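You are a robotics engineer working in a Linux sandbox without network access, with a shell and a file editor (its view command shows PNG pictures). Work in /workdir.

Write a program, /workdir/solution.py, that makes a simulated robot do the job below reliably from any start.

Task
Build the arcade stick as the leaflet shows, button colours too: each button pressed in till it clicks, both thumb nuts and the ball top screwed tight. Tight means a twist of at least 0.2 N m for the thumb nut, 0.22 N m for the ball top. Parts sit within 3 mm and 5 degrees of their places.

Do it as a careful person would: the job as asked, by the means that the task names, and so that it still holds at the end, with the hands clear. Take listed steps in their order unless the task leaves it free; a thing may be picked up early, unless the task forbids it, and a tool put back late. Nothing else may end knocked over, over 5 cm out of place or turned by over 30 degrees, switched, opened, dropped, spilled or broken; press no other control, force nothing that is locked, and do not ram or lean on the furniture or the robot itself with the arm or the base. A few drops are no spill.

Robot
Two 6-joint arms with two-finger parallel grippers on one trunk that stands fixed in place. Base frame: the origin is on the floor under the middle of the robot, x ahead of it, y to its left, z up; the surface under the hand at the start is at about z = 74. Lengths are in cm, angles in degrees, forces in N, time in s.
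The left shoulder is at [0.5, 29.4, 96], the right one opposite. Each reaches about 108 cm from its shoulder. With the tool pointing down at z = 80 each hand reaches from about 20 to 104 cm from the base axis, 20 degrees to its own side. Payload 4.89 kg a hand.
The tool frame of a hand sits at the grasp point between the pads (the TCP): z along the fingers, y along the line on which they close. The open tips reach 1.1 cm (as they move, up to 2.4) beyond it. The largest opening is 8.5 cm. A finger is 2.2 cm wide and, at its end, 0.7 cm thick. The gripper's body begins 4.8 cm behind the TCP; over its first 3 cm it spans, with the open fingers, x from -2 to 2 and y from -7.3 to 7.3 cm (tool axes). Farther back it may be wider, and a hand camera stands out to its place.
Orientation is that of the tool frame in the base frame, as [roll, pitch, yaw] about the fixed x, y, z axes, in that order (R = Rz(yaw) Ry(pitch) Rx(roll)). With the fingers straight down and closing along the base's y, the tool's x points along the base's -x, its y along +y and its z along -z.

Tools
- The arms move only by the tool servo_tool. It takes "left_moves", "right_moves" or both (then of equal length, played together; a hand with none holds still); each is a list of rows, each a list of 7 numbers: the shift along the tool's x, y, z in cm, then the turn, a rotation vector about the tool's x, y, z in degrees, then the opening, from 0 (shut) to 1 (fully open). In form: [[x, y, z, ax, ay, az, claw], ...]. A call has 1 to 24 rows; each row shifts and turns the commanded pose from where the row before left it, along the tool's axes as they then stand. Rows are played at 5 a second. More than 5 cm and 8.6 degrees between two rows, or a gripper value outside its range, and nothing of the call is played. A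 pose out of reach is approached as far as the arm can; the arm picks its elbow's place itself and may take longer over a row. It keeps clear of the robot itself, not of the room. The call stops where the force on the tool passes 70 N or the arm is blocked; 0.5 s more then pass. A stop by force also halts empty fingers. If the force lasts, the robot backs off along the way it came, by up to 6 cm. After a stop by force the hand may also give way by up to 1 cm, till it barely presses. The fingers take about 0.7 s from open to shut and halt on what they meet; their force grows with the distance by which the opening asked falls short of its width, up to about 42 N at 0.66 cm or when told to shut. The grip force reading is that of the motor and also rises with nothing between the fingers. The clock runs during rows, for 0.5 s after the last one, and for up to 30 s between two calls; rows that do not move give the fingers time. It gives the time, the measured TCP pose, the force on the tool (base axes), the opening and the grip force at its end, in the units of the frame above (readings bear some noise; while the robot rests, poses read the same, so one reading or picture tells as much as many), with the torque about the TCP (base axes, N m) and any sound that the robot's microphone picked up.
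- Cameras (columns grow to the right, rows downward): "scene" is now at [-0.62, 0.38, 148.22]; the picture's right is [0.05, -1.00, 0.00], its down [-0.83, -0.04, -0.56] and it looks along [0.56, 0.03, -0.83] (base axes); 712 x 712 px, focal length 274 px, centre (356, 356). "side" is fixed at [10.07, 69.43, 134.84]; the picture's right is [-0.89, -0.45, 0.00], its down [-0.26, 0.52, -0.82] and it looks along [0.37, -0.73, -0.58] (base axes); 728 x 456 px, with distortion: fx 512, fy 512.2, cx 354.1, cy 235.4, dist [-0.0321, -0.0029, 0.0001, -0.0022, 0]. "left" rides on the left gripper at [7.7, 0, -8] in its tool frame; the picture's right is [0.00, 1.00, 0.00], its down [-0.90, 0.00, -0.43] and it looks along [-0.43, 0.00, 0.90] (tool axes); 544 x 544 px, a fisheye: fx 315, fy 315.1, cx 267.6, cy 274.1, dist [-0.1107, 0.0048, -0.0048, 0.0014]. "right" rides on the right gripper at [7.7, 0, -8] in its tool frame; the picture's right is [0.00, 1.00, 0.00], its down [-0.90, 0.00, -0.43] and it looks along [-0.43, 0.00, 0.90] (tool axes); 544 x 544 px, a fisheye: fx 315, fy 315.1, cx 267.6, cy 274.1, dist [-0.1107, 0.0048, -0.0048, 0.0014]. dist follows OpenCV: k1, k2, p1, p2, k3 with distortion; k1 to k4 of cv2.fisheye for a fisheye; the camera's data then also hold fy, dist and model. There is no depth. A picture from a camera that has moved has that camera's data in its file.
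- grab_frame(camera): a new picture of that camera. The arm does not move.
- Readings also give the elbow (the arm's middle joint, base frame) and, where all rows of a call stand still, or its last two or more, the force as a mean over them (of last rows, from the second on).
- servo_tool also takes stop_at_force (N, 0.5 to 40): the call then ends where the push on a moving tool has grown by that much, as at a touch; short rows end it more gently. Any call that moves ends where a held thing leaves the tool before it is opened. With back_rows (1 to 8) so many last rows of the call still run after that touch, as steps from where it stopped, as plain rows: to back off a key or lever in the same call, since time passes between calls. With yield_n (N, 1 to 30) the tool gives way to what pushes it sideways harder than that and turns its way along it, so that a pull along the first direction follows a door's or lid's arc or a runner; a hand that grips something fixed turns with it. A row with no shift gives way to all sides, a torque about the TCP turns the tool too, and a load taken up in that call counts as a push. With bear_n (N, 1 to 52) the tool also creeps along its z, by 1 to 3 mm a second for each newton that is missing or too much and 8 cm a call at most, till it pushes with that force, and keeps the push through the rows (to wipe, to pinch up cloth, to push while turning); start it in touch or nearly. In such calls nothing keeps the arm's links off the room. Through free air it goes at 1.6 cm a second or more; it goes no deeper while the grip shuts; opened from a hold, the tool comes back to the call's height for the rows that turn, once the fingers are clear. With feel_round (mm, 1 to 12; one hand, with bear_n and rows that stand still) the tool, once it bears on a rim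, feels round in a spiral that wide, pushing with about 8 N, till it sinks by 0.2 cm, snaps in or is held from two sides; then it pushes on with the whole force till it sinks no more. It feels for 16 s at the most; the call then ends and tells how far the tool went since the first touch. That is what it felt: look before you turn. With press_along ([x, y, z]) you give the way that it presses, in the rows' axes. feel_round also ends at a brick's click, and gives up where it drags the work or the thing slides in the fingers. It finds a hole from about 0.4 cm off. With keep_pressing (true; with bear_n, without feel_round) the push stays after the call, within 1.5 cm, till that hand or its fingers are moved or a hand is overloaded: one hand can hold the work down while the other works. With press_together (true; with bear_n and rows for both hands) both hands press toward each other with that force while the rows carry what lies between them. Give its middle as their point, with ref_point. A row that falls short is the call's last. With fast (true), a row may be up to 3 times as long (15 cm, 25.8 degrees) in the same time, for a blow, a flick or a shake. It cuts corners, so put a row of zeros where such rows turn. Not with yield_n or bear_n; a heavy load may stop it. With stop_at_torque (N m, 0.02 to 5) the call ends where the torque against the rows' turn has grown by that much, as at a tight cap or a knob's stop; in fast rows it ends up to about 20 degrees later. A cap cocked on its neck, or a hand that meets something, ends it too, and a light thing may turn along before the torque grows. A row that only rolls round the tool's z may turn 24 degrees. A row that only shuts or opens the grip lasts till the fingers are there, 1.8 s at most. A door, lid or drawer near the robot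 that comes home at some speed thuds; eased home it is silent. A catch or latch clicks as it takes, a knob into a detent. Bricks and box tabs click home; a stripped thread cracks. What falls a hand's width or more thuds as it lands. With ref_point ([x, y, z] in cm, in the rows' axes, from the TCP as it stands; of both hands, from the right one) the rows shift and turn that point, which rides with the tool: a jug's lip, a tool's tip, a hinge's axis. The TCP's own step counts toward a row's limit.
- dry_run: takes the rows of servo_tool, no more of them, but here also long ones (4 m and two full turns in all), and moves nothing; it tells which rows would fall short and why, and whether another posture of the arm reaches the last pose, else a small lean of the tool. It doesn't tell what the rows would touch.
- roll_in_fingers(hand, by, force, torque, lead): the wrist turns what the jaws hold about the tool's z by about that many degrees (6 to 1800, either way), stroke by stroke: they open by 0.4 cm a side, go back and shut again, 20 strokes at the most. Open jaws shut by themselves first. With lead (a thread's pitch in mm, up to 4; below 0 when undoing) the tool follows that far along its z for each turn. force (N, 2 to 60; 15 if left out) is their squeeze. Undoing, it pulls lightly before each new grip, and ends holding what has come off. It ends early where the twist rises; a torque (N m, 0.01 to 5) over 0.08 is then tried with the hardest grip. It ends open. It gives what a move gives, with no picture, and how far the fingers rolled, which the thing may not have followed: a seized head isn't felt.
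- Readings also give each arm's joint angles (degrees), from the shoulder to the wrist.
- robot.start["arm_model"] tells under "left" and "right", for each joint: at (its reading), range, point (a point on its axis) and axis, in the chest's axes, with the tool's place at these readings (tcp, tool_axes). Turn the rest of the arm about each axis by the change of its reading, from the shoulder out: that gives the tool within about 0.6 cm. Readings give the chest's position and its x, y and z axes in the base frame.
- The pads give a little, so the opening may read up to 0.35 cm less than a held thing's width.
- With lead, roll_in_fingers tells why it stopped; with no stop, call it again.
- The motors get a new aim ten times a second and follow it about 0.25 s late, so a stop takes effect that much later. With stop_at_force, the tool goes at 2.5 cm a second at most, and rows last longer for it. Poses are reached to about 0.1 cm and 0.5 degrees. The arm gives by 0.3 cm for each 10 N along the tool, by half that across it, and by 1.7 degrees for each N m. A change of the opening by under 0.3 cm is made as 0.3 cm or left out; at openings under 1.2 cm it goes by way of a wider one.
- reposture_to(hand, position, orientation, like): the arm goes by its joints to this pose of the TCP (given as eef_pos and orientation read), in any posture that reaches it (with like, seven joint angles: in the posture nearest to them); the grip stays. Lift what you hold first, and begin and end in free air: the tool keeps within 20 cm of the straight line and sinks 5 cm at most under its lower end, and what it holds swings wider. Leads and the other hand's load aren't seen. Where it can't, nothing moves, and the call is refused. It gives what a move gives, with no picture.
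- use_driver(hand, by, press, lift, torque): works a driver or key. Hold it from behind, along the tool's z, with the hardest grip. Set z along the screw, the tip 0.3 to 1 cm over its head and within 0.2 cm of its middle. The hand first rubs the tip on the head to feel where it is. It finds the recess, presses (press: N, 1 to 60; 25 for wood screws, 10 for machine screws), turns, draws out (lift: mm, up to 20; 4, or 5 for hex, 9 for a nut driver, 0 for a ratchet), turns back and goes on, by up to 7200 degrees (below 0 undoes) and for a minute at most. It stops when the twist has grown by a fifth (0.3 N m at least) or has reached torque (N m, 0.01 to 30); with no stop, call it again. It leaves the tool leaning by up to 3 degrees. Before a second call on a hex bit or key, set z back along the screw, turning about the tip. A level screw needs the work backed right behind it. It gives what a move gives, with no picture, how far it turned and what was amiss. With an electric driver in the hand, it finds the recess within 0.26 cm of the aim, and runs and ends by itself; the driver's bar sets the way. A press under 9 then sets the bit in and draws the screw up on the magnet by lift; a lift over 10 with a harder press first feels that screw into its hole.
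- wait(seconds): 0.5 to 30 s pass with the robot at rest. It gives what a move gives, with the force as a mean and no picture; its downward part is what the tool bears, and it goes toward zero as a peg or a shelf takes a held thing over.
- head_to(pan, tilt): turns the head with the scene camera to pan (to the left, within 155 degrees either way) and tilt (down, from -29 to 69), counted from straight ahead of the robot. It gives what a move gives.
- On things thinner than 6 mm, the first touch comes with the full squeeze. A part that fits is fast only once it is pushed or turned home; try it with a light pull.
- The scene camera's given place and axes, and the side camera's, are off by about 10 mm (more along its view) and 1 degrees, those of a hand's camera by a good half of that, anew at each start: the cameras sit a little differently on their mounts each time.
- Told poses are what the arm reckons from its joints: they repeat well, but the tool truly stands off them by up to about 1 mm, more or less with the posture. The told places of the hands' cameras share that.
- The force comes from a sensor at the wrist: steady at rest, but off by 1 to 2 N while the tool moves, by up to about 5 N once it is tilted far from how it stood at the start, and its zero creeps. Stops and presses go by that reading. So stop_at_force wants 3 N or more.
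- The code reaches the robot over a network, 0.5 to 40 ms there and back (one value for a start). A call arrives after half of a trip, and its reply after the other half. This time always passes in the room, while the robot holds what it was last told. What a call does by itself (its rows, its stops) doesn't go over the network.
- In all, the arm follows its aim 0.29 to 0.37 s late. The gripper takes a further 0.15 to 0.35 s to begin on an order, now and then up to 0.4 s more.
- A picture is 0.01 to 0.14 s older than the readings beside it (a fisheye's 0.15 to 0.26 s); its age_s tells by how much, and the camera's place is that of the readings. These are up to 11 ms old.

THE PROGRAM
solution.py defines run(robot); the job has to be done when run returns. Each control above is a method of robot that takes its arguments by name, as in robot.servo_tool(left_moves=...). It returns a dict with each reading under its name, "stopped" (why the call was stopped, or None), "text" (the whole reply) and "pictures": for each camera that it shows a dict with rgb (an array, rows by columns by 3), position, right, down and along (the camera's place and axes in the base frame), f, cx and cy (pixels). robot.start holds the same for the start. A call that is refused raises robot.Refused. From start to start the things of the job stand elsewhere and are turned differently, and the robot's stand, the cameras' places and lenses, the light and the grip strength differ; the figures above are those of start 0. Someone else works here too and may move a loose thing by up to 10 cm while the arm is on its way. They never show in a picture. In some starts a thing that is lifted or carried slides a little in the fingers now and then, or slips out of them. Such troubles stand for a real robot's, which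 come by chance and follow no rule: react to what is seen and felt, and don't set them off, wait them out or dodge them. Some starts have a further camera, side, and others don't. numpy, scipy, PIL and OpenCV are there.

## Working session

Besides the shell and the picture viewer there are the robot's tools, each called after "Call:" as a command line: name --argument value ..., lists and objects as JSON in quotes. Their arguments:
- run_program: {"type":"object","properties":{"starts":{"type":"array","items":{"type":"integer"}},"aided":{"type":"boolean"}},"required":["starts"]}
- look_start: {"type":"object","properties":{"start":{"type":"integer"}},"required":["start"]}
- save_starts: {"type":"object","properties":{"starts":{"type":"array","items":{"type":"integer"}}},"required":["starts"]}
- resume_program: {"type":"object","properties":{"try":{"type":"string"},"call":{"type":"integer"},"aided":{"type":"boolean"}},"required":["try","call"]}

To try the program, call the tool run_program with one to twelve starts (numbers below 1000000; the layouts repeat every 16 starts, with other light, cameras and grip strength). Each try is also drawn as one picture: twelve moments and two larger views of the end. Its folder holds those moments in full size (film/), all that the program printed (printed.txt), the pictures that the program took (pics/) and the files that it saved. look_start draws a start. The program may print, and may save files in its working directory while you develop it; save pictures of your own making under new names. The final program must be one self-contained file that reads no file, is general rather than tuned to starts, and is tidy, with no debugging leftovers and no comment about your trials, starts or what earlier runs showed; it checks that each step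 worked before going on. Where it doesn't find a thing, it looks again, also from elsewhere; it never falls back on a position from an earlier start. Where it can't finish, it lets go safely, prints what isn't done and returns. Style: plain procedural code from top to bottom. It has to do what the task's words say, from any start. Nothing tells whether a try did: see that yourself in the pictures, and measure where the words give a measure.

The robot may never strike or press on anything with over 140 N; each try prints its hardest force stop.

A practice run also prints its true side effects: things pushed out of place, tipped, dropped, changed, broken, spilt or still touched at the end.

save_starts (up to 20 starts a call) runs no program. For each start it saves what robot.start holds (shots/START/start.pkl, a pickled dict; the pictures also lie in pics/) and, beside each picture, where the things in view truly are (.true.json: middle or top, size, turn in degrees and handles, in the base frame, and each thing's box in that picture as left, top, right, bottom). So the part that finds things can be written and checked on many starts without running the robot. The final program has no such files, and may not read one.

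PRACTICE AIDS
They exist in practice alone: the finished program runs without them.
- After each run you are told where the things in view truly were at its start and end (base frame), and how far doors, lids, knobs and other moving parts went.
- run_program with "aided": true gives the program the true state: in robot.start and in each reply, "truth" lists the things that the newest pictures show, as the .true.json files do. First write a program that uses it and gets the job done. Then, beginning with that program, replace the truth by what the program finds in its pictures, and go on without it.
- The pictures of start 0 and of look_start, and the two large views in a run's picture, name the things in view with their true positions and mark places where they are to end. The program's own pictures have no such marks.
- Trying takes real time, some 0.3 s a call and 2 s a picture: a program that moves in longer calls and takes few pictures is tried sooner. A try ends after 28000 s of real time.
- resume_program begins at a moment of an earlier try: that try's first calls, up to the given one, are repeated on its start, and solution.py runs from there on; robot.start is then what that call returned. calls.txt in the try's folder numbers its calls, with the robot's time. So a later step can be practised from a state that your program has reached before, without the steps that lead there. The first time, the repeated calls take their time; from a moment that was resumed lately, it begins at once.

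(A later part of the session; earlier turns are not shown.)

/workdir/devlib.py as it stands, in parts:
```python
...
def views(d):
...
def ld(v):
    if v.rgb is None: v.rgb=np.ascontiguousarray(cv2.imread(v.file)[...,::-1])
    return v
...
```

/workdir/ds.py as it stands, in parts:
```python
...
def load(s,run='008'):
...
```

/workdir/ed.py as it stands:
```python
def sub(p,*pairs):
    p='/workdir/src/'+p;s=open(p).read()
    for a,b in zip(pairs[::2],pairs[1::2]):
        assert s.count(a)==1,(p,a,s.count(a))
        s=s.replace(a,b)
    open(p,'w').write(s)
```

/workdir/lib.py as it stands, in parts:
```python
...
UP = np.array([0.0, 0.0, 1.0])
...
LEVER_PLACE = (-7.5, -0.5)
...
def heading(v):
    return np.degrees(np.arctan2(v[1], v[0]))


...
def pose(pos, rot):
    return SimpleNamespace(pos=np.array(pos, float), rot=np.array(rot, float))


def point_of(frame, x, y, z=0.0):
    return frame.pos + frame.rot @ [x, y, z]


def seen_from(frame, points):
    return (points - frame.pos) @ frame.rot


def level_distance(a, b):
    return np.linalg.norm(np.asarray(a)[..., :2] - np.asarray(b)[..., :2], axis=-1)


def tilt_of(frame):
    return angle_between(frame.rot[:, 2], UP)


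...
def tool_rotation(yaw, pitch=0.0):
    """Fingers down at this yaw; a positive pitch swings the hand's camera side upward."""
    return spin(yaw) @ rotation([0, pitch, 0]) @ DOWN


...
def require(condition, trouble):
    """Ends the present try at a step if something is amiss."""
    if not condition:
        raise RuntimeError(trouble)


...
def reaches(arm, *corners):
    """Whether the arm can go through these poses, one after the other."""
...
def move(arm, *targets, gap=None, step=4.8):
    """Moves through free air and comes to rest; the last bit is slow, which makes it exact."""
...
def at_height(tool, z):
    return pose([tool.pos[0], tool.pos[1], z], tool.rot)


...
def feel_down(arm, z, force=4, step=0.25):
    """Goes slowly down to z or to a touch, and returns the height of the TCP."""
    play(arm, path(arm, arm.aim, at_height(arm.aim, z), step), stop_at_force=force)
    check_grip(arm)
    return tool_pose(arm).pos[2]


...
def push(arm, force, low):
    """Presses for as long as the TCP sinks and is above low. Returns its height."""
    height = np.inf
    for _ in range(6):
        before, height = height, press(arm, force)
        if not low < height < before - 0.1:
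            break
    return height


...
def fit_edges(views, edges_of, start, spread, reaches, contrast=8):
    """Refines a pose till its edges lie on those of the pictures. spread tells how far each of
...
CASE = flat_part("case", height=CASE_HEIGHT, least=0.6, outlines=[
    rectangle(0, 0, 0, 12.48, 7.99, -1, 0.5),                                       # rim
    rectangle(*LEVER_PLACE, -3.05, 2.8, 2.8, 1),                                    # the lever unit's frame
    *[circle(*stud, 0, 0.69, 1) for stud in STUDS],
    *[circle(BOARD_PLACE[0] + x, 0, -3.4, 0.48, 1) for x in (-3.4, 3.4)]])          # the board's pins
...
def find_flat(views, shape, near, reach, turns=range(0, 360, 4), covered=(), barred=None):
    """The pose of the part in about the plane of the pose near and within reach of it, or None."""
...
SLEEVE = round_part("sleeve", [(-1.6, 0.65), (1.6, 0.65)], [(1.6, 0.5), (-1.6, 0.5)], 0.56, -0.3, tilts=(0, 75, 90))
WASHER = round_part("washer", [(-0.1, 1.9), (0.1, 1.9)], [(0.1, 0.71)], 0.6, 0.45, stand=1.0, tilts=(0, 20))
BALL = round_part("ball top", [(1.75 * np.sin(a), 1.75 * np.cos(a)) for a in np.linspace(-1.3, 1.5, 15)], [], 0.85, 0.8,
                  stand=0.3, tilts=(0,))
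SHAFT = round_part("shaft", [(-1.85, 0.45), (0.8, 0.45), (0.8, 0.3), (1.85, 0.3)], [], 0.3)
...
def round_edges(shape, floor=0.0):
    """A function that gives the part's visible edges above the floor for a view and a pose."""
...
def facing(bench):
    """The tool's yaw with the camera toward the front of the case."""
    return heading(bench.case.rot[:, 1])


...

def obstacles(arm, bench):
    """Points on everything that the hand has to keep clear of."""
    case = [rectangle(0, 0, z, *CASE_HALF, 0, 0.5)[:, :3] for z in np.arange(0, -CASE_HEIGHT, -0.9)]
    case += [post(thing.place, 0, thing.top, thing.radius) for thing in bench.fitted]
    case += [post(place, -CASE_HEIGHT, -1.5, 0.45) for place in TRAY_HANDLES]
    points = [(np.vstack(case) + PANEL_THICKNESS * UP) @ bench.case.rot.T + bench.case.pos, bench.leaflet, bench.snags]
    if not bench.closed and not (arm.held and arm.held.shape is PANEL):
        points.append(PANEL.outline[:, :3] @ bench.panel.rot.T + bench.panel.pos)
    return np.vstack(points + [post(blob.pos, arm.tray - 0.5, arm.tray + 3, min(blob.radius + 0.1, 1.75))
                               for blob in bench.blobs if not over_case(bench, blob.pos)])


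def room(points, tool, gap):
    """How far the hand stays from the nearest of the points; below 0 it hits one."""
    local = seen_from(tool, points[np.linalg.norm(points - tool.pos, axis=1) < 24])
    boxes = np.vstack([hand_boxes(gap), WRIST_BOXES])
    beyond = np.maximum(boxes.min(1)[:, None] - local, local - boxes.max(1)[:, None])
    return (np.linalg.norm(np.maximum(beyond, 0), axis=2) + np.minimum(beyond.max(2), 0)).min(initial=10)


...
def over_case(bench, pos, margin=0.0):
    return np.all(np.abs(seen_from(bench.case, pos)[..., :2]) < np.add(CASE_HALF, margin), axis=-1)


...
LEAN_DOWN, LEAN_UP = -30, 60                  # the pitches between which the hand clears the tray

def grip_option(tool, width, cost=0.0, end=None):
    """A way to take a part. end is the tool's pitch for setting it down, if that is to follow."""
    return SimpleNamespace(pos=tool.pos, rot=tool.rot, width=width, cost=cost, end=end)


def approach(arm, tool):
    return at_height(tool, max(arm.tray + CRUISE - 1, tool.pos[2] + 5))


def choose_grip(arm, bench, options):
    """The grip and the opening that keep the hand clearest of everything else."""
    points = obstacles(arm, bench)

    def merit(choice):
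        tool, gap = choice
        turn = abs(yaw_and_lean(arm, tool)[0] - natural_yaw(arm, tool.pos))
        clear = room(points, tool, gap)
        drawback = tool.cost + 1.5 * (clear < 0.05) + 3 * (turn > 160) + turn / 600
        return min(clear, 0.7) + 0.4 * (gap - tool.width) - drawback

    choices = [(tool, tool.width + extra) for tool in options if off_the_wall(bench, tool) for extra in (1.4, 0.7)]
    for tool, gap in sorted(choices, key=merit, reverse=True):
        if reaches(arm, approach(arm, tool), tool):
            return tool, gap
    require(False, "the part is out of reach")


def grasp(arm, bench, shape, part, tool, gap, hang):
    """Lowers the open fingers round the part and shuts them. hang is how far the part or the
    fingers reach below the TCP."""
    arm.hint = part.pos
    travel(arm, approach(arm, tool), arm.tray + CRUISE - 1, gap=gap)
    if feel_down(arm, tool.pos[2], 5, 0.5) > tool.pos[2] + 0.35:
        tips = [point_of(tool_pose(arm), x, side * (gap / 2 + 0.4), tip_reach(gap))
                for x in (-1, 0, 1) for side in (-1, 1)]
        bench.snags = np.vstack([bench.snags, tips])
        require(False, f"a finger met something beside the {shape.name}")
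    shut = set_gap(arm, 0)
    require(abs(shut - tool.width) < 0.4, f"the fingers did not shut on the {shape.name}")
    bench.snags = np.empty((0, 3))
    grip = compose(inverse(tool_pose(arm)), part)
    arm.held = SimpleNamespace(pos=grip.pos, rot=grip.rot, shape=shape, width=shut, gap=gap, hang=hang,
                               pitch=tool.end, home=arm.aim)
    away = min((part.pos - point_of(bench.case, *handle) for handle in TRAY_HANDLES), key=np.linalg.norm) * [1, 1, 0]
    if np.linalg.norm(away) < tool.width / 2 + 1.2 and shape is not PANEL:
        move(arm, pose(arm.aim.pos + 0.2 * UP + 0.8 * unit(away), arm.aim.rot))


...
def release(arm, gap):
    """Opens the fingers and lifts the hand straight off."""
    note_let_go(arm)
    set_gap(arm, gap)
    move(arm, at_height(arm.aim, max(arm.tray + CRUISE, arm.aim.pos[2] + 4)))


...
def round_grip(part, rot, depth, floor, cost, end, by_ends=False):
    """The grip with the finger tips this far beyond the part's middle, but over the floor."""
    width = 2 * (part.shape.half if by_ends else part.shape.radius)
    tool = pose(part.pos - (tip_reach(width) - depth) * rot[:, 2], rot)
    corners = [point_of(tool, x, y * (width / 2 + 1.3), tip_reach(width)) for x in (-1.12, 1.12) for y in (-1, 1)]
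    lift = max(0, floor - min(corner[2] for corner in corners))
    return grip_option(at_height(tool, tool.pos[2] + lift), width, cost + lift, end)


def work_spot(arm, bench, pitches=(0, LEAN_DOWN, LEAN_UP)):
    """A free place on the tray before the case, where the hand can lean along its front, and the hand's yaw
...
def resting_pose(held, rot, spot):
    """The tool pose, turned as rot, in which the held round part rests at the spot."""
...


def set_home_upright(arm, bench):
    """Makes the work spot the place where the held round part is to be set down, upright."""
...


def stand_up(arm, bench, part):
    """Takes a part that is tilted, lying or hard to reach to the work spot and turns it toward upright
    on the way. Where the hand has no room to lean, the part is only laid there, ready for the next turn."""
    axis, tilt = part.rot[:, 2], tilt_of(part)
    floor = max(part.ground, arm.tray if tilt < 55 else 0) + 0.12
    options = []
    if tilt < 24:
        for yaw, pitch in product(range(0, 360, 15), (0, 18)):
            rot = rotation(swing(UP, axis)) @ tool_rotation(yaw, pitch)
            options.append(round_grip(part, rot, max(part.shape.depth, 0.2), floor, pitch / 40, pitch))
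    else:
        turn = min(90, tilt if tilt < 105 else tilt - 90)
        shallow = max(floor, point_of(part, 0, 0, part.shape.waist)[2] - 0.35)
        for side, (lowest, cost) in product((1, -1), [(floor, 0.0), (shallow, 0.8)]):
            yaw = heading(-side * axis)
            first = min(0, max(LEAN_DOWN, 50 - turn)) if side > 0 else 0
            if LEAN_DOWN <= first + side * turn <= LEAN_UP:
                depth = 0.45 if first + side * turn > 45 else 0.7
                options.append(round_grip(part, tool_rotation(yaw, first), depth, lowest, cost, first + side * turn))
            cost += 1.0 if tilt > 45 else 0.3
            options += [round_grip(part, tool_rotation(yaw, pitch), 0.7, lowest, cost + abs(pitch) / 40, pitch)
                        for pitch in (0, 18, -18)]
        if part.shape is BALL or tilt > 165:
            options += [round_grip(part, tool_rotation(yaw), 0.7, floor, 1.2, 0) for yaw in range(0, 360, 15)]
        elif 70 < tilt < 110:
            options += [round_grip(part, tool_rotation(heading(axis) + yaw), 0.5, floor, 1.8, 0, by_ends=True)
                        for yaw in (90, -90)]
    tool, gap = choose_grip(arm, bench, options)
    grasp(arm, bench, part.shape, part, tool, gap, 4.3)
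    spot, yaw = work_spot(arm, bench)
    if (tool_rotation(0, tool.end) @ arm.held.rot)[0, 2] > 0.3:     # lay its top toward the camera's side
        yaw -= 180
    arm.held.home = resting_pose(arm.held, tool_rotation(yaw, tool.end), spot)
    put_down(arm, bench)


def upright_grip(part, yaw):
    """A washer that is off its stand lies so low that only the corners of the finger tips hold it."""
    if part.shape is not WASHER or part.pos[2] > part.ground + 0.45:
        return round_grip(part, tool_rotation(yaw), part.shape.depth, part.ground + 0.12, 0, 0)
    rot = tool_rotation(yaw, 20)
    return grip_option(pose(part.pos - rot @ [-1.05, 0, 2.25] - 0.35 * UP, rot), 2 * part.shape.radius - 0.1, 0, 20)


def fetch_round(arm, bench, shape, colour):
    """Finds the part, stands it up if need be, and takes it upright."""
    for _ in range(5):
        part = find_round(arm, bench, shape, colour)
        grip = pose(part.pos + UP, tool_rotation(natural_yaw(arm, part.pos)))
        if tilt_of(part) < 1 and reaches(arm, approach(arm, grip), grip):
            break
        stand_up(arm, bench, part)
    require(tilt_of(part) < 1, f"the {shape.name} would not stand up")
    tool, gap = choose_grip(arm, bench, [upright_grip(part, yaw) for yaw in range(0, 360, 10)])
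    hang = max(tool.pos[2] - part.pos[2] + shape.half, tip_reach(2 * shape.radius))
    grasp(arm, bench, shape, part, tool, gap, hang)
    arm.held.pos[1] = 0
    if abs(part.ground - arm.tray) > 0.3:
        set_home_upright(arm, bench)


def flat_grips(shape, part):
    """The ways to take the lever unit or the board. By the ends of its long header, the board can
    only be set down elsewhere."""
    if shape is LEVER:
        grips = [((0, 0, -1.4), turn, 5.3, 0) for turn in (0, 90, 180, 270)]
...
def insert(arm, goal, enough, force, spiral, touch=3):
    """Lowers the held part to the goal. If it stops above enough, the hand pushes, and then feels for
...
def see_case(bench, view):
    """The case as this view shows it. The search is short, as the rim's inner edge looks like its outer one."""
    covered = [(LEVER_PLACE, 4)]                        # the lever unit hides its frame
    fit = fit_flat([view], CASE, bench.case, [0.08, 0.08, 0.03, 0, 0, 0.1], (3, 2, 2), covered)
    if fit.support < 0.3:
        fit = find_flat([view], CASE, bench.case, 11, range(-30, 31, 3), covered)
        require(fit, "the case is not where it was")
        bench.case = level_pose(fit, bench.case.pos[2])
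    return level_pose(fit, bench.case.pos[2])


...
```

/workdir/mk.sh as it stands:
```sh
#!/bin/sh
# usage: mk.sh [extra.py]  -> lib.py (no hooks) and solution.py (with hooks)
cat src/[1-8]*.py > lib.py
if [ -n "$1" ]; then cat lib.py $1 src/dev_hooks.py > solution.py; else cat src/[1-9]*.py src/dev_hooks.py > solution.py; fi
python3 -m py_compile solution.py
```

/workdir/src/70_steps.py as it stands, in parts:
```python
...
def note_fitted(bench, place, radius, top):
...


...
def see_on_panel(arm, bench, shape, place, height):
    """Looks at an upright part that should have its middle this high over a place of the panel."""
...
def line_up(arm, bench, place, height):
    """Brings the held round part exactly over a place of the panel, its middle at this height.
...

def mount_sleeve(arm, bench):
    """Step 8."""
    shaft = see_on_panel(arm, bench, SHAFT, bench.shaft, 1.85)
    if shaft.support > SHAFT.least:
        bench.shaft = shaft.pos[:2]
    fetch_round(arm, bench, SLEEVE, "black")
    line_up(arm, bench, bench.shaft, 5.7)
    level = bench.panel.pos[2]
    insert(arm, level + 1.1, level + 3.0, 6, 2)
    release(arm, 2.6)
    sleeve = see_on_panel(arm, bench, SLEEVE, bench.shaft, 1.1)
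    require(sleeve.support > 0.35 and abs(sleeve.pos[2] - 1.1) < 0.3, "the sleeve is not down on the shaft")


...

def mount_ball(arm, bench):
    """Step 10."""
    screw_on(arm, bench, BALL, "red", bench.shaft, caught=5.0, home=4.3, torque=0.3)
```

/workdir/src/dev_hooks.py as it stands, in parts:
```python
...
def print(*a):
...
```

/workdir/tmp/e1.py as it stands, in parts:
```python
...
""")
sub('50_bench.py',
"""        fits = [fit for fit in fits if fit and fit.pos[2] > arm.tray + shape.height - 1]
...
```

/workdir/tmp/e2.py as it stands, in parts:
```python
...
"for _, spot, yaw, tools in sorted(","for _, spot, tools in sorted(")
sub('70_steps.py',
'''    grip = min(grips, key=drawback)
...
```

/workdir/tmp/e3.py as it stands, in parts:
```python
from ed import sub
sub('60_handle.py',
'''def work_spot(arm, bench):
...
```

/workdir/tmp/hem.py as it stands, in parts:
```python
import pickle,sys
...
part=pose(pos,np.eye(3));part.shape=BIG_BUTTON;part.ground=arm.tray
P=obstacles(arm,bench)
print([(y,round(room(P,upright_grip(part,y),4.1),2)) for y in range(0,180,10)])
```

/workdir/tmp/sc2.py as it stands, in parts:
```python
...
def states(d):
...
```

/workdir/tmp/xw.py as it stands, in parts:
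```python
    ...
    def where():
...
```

View /workdir/tmp/a.png

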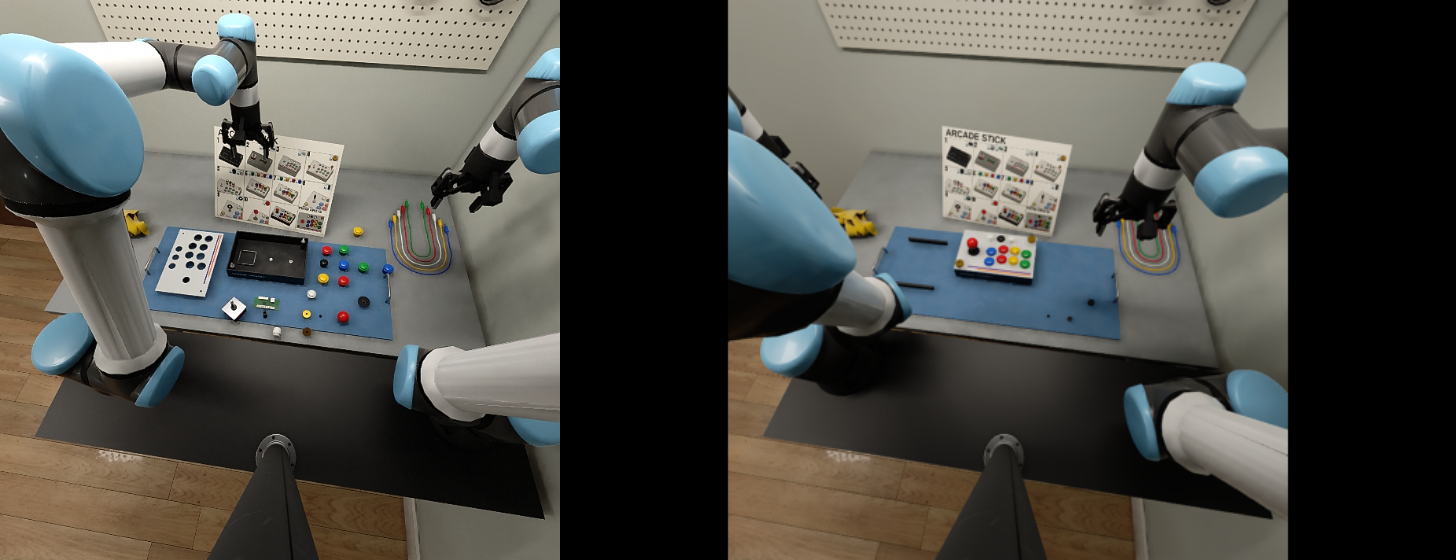

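```bash
cd /workdir && cat > tmp/e5.py <<'E'
from ed import sub
sub('70_steps.py','if fit.support < 0.3:\n        fit = find_flat([view], CASE','if fit.support < 0.2:\n        fit = find_flat([view], CASE')
sub('50_bench.py','''def obstacles(arm, bench):
    """Points on everything that the hand has to keep clear of."""''','''def obstacles(arm, bench, least=0.0):
    """Points on everything that the hand has to keep clear of; of the blobs, those over the least radius."""''',
'for blob in bench.blobs if not over_case(bench, blob.pos)])','for blob in bench.blobs if blob.radius > least and not over_case(bench, blob.pos)])')
sub('60_handle.py','''def grip_option(tool, width, cost=0.0, end=None):
    """A way to take a part. end is the tool's pitch for setting it down, if that is to follow."""
    return SimpleNamespace(pos=tool.pos, rot=tool.rot, width=width, cost=cost, end=end)''',
'''def grip_option(tool, width, cost=0.0, end=None, extras=(1.4, 0.7)):
    """A way to take a part. end is the tool's pitch for setting it down, if that is to follow, and
    extras are how much wider than the part the fingers may open."""
    return SimpleNamespace(pos=tool.pos, rot=tool.rot, width=width, cost=cost, end=end, extras=extras)''',
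'''    """The grip and the opening that keep the hand clearest of everything else."""
    points = obstacles(arm, bench)
''','''    """The grip and the opening that keep the hand clearest of everything else. Small blobs count
    less, as they may be shadows, and snags count more."""
    point_sets = [obstacles(arm, bench), obstacles(arm, bench, 0.95), bench.snags]
''','''        clear = room(points, tool, gap)
        drawback = tool.cost + 1.5 * (clear < 0.05) + 3 * (turn > 160) + turn / 600
        return min(clear, 0.7) + 0.4 * (gap - tool.width) - drawback
''','''        clear = np.minimum([room(points, tool, gap) for points in point_sets], 0.7)
        drawback = tool.cost + (clear < 0.05) @ [0.7, 1.0, 1.0] + 3 * (turn > 160) + turn / 600
        return clear[:2].mean() + 0.4 * (gap - tool.width) - drawback
''','for extra in (1.4, 0.7)]','for extra in tool.extras]',
'''    fingers reach below the TCP."""
    arm.hint = part.pos
''','''    fingers reach below the TCP. After a snag, a higher hold will do."""
    arm.hint = part.pos
''','''    if feel_down(arm, tool.pos[2], 5, 0.5) > tool.pos[2] + 0.35:
''','''    if feel_down(arm, tool.pos[2], 5, 0.5) > tool.pos[2] + (0.7 if len(bench.snags) else 0.35):
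''','''    return grip_option(at_height(tool, tool.pos[2] + lift), width, cost + lift, end)''',
'''    misses = lift > depth + part.shape.half - 0.15
    return grip_option(at_height(tool, tool.pos[2] + lift), width, cost + lift + 3 * misses, end)''',
'''    options = []
    if tilt < 24:
        for yaw, pitch in product(range(0, 360, 15), (0, 18)):
''','''    options, all_round = [], list(product(facing(bench) + np.arange(0, 360, 15), (0, 18)))
    if tilt < 24:
        for yaw, pitch in all_round:
''','''        if part.shape is BALL or tilt > 165:
            options += [round_grip(part, tool_rotation(yaw), 0.7, floor, 1.2, 0) for yaw in range(0, 360, 15)]
''','''        if part.shape is BALL or abs(tilt - 90) > 40:
            options += [round_grip(part, tool_rotation(yaw, pitch), 0.7, floor, 1.3 + pitch / 40, pitch)
                        for yaw, pitch in all_round]
''','''    if (tool_rotation(0, tool.end) @ arm.held.rot)[0, 2] > 0.3:     # lay its top toward the camera's side
        yaw -= 180
''','''    top = (tool_rotation(0, tool.end) @ arm.held.rot)[:, 2]
    if np.hypot(*top[:2]) > 0.3:                        # lay its top toward the right
        yaw -= 180 + heading(top)
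''','''    return grip_option(pose(part.pos - rot @ [-1.05, 0, 2.25] - 0.35 * UP, rot), 2 * part.shape.radius - 0.1, 0, 20)''',
'''    tool = pose(part.pos - rot @ [-1.05, 0, 2.25] - 0.2 * UP, rot)
    return grip_option(tool, 2 * part.shape.radius - 0.1, end=20, extras=[0.7])''',
'''    """Finds the part, stands it up if need be, and takes it upright."""''','''    """Finds the part, stands it up or gets it out of a tight place if need be, and takes it upright."""''',
'''        if tilt_of(part) < 1 and reaches(arm, approach(arm, grip), grip):
''','''        hemmed_in = shape is not WASHER and np.any(level_distance(bench.snags, part.pos) < 3.5)
        if tilt_of(part) < 1 and not hemmed_in and reaches(arm, approach(arm, grip), grip):
''','''    arm.held.pos[1] = 0
    if abs(part.ground - arm.tray) > 0.3:
        set_home_upright(arm, bench)
''','''    arm.held.pos[1] = 0
    if shape is WASHER:
        move(arm, at_height(arm.aim, arm.aim.pos[2] + 0.9), step=0.3)
    if shape is BALL:                                   # if it won't go on, turning it brings its hole into sight
        spot, yaw = work_spot(arm, bench)
        arm.held.home = resting_pose(arm.held, tool_rotation(yaw, LEAN_UP), spot)
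    elif abs(part.ground - arm.tray) > 0.3:
        set_home_upright(arm, bench)
''')
sub('90_run.py','for _ in range(6):','for _ in range(8):')
E
./py tmp/e5.py && ./mk.sh && cat > tmp/fp.py <<'E'
import pickle,glob
from lib import *
from devlib import *
out={'sleeve':[],'washer':[]}
for run in sorted(glob.glob('runs/029_*')+glob.glob('runs/028_*')):
    V=views(run);f=open(run+'/states.pk','rb');S=[]
    while True:
        try:S.append(pickle.load(f))
        except EOFError:break
    for step,shape,h in(('mount_sleeve',SLEEVE,1.1),('mount_washer',WASHER,0.1)):
        s=[x for x in S if x['step']==step]
        if not s: continue
        b=s[0]['bench']; vs=[v for v in V.values() if v.where.endswith('see_on_panel<'+step)]
        r=[]
        for pair in (vs[:2],vs[-2:]):
            fit=fit_edges([ld(v) for v in pair],round_edges(shape),pose(point_of(b.panel,*b.shaft,h),np.eye(3)),[0.2,0.2,0.2,0,0,0],(5,4,3,2,2),6)
            r.append('%.2f/%.1f'%(fit.support,seen_from(b.panel,fit.pos)[2]))
        out[shape.name].append('>'.join(r))
for k,v in out.items(): print(k,' '.join(v))
E
./py tmp/fp.py; ./py tmp/hem.py runs/032_start174 500 104,105 "[40.83,-6.08,75.96]" >/dev/null; sed -i 's/^P=obstacles(arm,bench)/P=obstacles(arm,bench,0.95)/; s/round(room(P,upright_grip(part,y),4.1),2)/round(float(room(P,upright_grip(part,y),4.1)),2)/' tmp/hem.py; ./py tmp/hem.py runs/032_start174 500 104,105 "[40.83,-6.08,75.96]" | tail -1
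```

```text
sleeve 0.30/1.1>0.57/1.1 0.28/1.1>0.52/1.1 0.32/1.2>0.54/1.1 0.30/1.0>0.56/1.2 0.26/1.0>0.55/1.1 0.26/1.2>0.56/1.1 0.26/1.1>0.56/1.1 0.34/1.1>0.56/1.0 0.29/1.2>0.53/1.1 0.23/1.1>0.49/1.0 0.30/1.1>0.60/1.1 0.25/1.2>0.54/1.1 0.34/0.9>0.62/1.1 0.31/1.2>0.61/1.1 0.24/1.0>0.54/1.1 0.23/1.2>0.53/1.1 0.31/1.1>0.53/1.1 0.27/1.1>0.56/1.2 0.25/1.2>0.53/1.2 0.25/1.1>0.51/1.2 0.17/1.2>0.54/1.1 0.23/1.1>0.56/1.0 0.27/1.1>0.59/1.1
washer 0.18/0.1>0.65/0.2 0.19/0.0>0.66/0.1 0.16/0.2>0.59/0.1 0.20/0.1>0.68/0.1 0.21/0.1>0.62/0.1 0.21/0.1>0.65/0.1 0.19/-0.0>0.64/0.1 0.22/0.1>0.70/0.2 0.25/0.1>0.64/0.1 0.19/0.2>0.65/0.1 0.20/0.2>0.65/0.1 0.23/0.2>0.65/0.1 0.21/0.1>0.66/0.1 0.18/0.2>0.69/0.1 0.20/0.1>0.65/0.1 0.21/0.2>0.63/0.1 0.18/0.3>0.60/0.1 0.21/0.1>0.69/0.1 0.22/0.1>0.65/0.1 0.22/0.1>0.70/0.1 0.18/0.2>0.64/0.1 0.18/0.2>0.67/0.1 0.23/0.2>0.67/0.2
[(0, -0.34), (10, -0.37), (20, -0.37), (30, -0.35), (40, -0.33), (50, -0.33), (60, -0.31), (70, 0.09), (80, 0.02), (90, -0.27), (100, -0.36), (110, -0.37), (120, -0.33), (130, -0.21), (140, -0.2), (150, -0.26), (160, -0.31), (170, -0.36)]
```

```bash
cd /workdir && cat > tmp/e6.py <<'E'
from ed import sub
s=open('src/70_steps.py').read()
a=s.index('def mount_sleeve');b=s.index('def mount_ball')
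s=s[:a]+'''def is_on_shaft(arm, bench, shape, height):
    fit = see_on_panel(arm, bench, shape, bench.shaft, height)
    return fit.support > 0.42 and abs(fit.pos[2] - height) < 0.25


def mount_sleeve(arm, bench):
    """Step 8. A sleeve that has left the fingers may have fallen into place."""
    if arm.hint is None or not is_on_shaft(arm, bench, SLEEVE, 1.1):
        shaft = see_on_panel(arm, bench, SHAFT, bench.shaft, 1.85)
        if shaft.support > SHAFT.least:
            bench.shaft = shaft.pos[:2]
        fetch_round(arm, bench, SLEEVE, "black")
        line_up(arm, bench, bench.shaft, 5.7)
        insert(arm, bench.panel.pos[2] + 1.1, bench.panel.pos[2] + 3.0, 6, 2)
        release(arm, 2.6)
        require(is_on_shaft(arm, bench, SLEEVE, 1.1), "the sleeve is not down on the shaft")


def mount_washer(arm, bench):
    """Step 9, likewise."""
    if arm.hint is None or not is_on_shaft(arm, bench, WASHER, 0.1):
        sleeve = see_on_panel(arm, bench, SLEEVE, bench.shaft, 1.1)
        fetch_round(arm, bench, WASHER, "black")
        line_up(arm, bench, sleeve.pos[:2] if sleeve.support > 0.35 else bench.shaft, 4.3)
        insert(arm, bench.panel.pos[2] + 0.65, bench.panel.pos[2] + 1.8, 4, 1.5)
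        release(arm, 4.9)
        require(is_on_shaft(arm, bench, WASHER, 0.1), "the washer is not down on the panel")
    note_fitted(bench, LEVER_PLACE, WASHER.radius, 0.2)


'''+s[b:]
open('src/70_steps.py','w').write(s)
E
./py tmp/e6.py && ./mk.sh && awk 'length>120' src/[1-9]*.py; cat tmp/inject.py tmp/mkinj.sh; grep -h "fit_edges <see_on_panel" runs/02[6789]_*/log.txt | sed 's/.*\] rv.* sup \([0-9.]*\) n\([0-9]*\).*/\1 \2/' | awk '$1<0.48' | sort -n | awk '{printf "%s/%s ",$1,$2}' | cut -c1-600
```

```text
# ---- dev only: drops parts on purpose, to practise the recovery
_carry=carry; _I={}
def carry(arm,bench,target):
    name=arm.held.shape.name
    caller=_sys._getframe(1).f_code.co_name
    if _I['todo'].get(name,0)>0 and caller!='put_down' and _I['rng'].random()<_I['p'].get(name,1):
        _I['todo'][name]-=1
        real=globals()['play']
        def dropping(arm,poses,**o):
            globals()['play']=real
            k=int(_I['rng'].integers(min(3,len(poses)-2),len(poses)-1))
            rows=rows_for(arm.aim,(poses+[poses[-1]]*3)[:k+3],arm.claw)
            for r in rows[k:]: r[6]=min(1,(arm.held.width+1.0)/8.5)
            for i in range(0,len(rows),24): arm.reply=arm.robot.servo_tool(**{arm.side+'_moves':rows[i:i+24]})
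            arm.aim=(poses+[poses[-1]]*3)[k+2]
            print('DROP',name,k,len(poses),poses[k].pos.round(1))
            set_gap(arm,0); arm.held.width+=9
            check_grip(arm)
        globals()['play']=dropping
    return _carry(arm,bench,target)
_run2=run
def run(robot):
    _I['rng']=np.random.default_rng(int(abs(robot.start['pictures']['scene']['position'][0])*1e5)%100000)
    _I['todo'],_I['p']=plan(_I['rng'])
    _run2(robot)
./mk.sh; python3 - <<'P'
s=open('solution.py').read()
a='''            print("Not done:", ", ".join(later[0] for later in steps[number:]))
            return
'''
assert a in s
s=s.replace(a,'''            print("Not done:", name)
            if number<6: return
''').replace("for _ in range(6):\n            try:","for _ in range(4):\n            try:")
open('solution.py','w').write(s)
P
cat tmp/inject.py $1 >> solution.py; python3 -m py_compile solution.py
0.43/39 0.46/41 0.46/57 0.47/43 0.47/56 
```

```bash
cd /workdir && cat > tmp/chk.py <<'E'
import sys,glob,re
for d in sorted(glob.glob('runs/%s_start*'%sys.argv[1]),key=lambda s:int(s.split('start')[1])):
    t=open(d+'/printed.txt').read().strip().split('\n')
    print(d[5:],'|'.join(re.sub(r'^\[#(\d+)\] ',r'\1 ',l) for l in t)[:int(sys.argv[2]) if len(sys.argv)>2 else 600])
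E
./mk.sh
```

```text
(no output)
```

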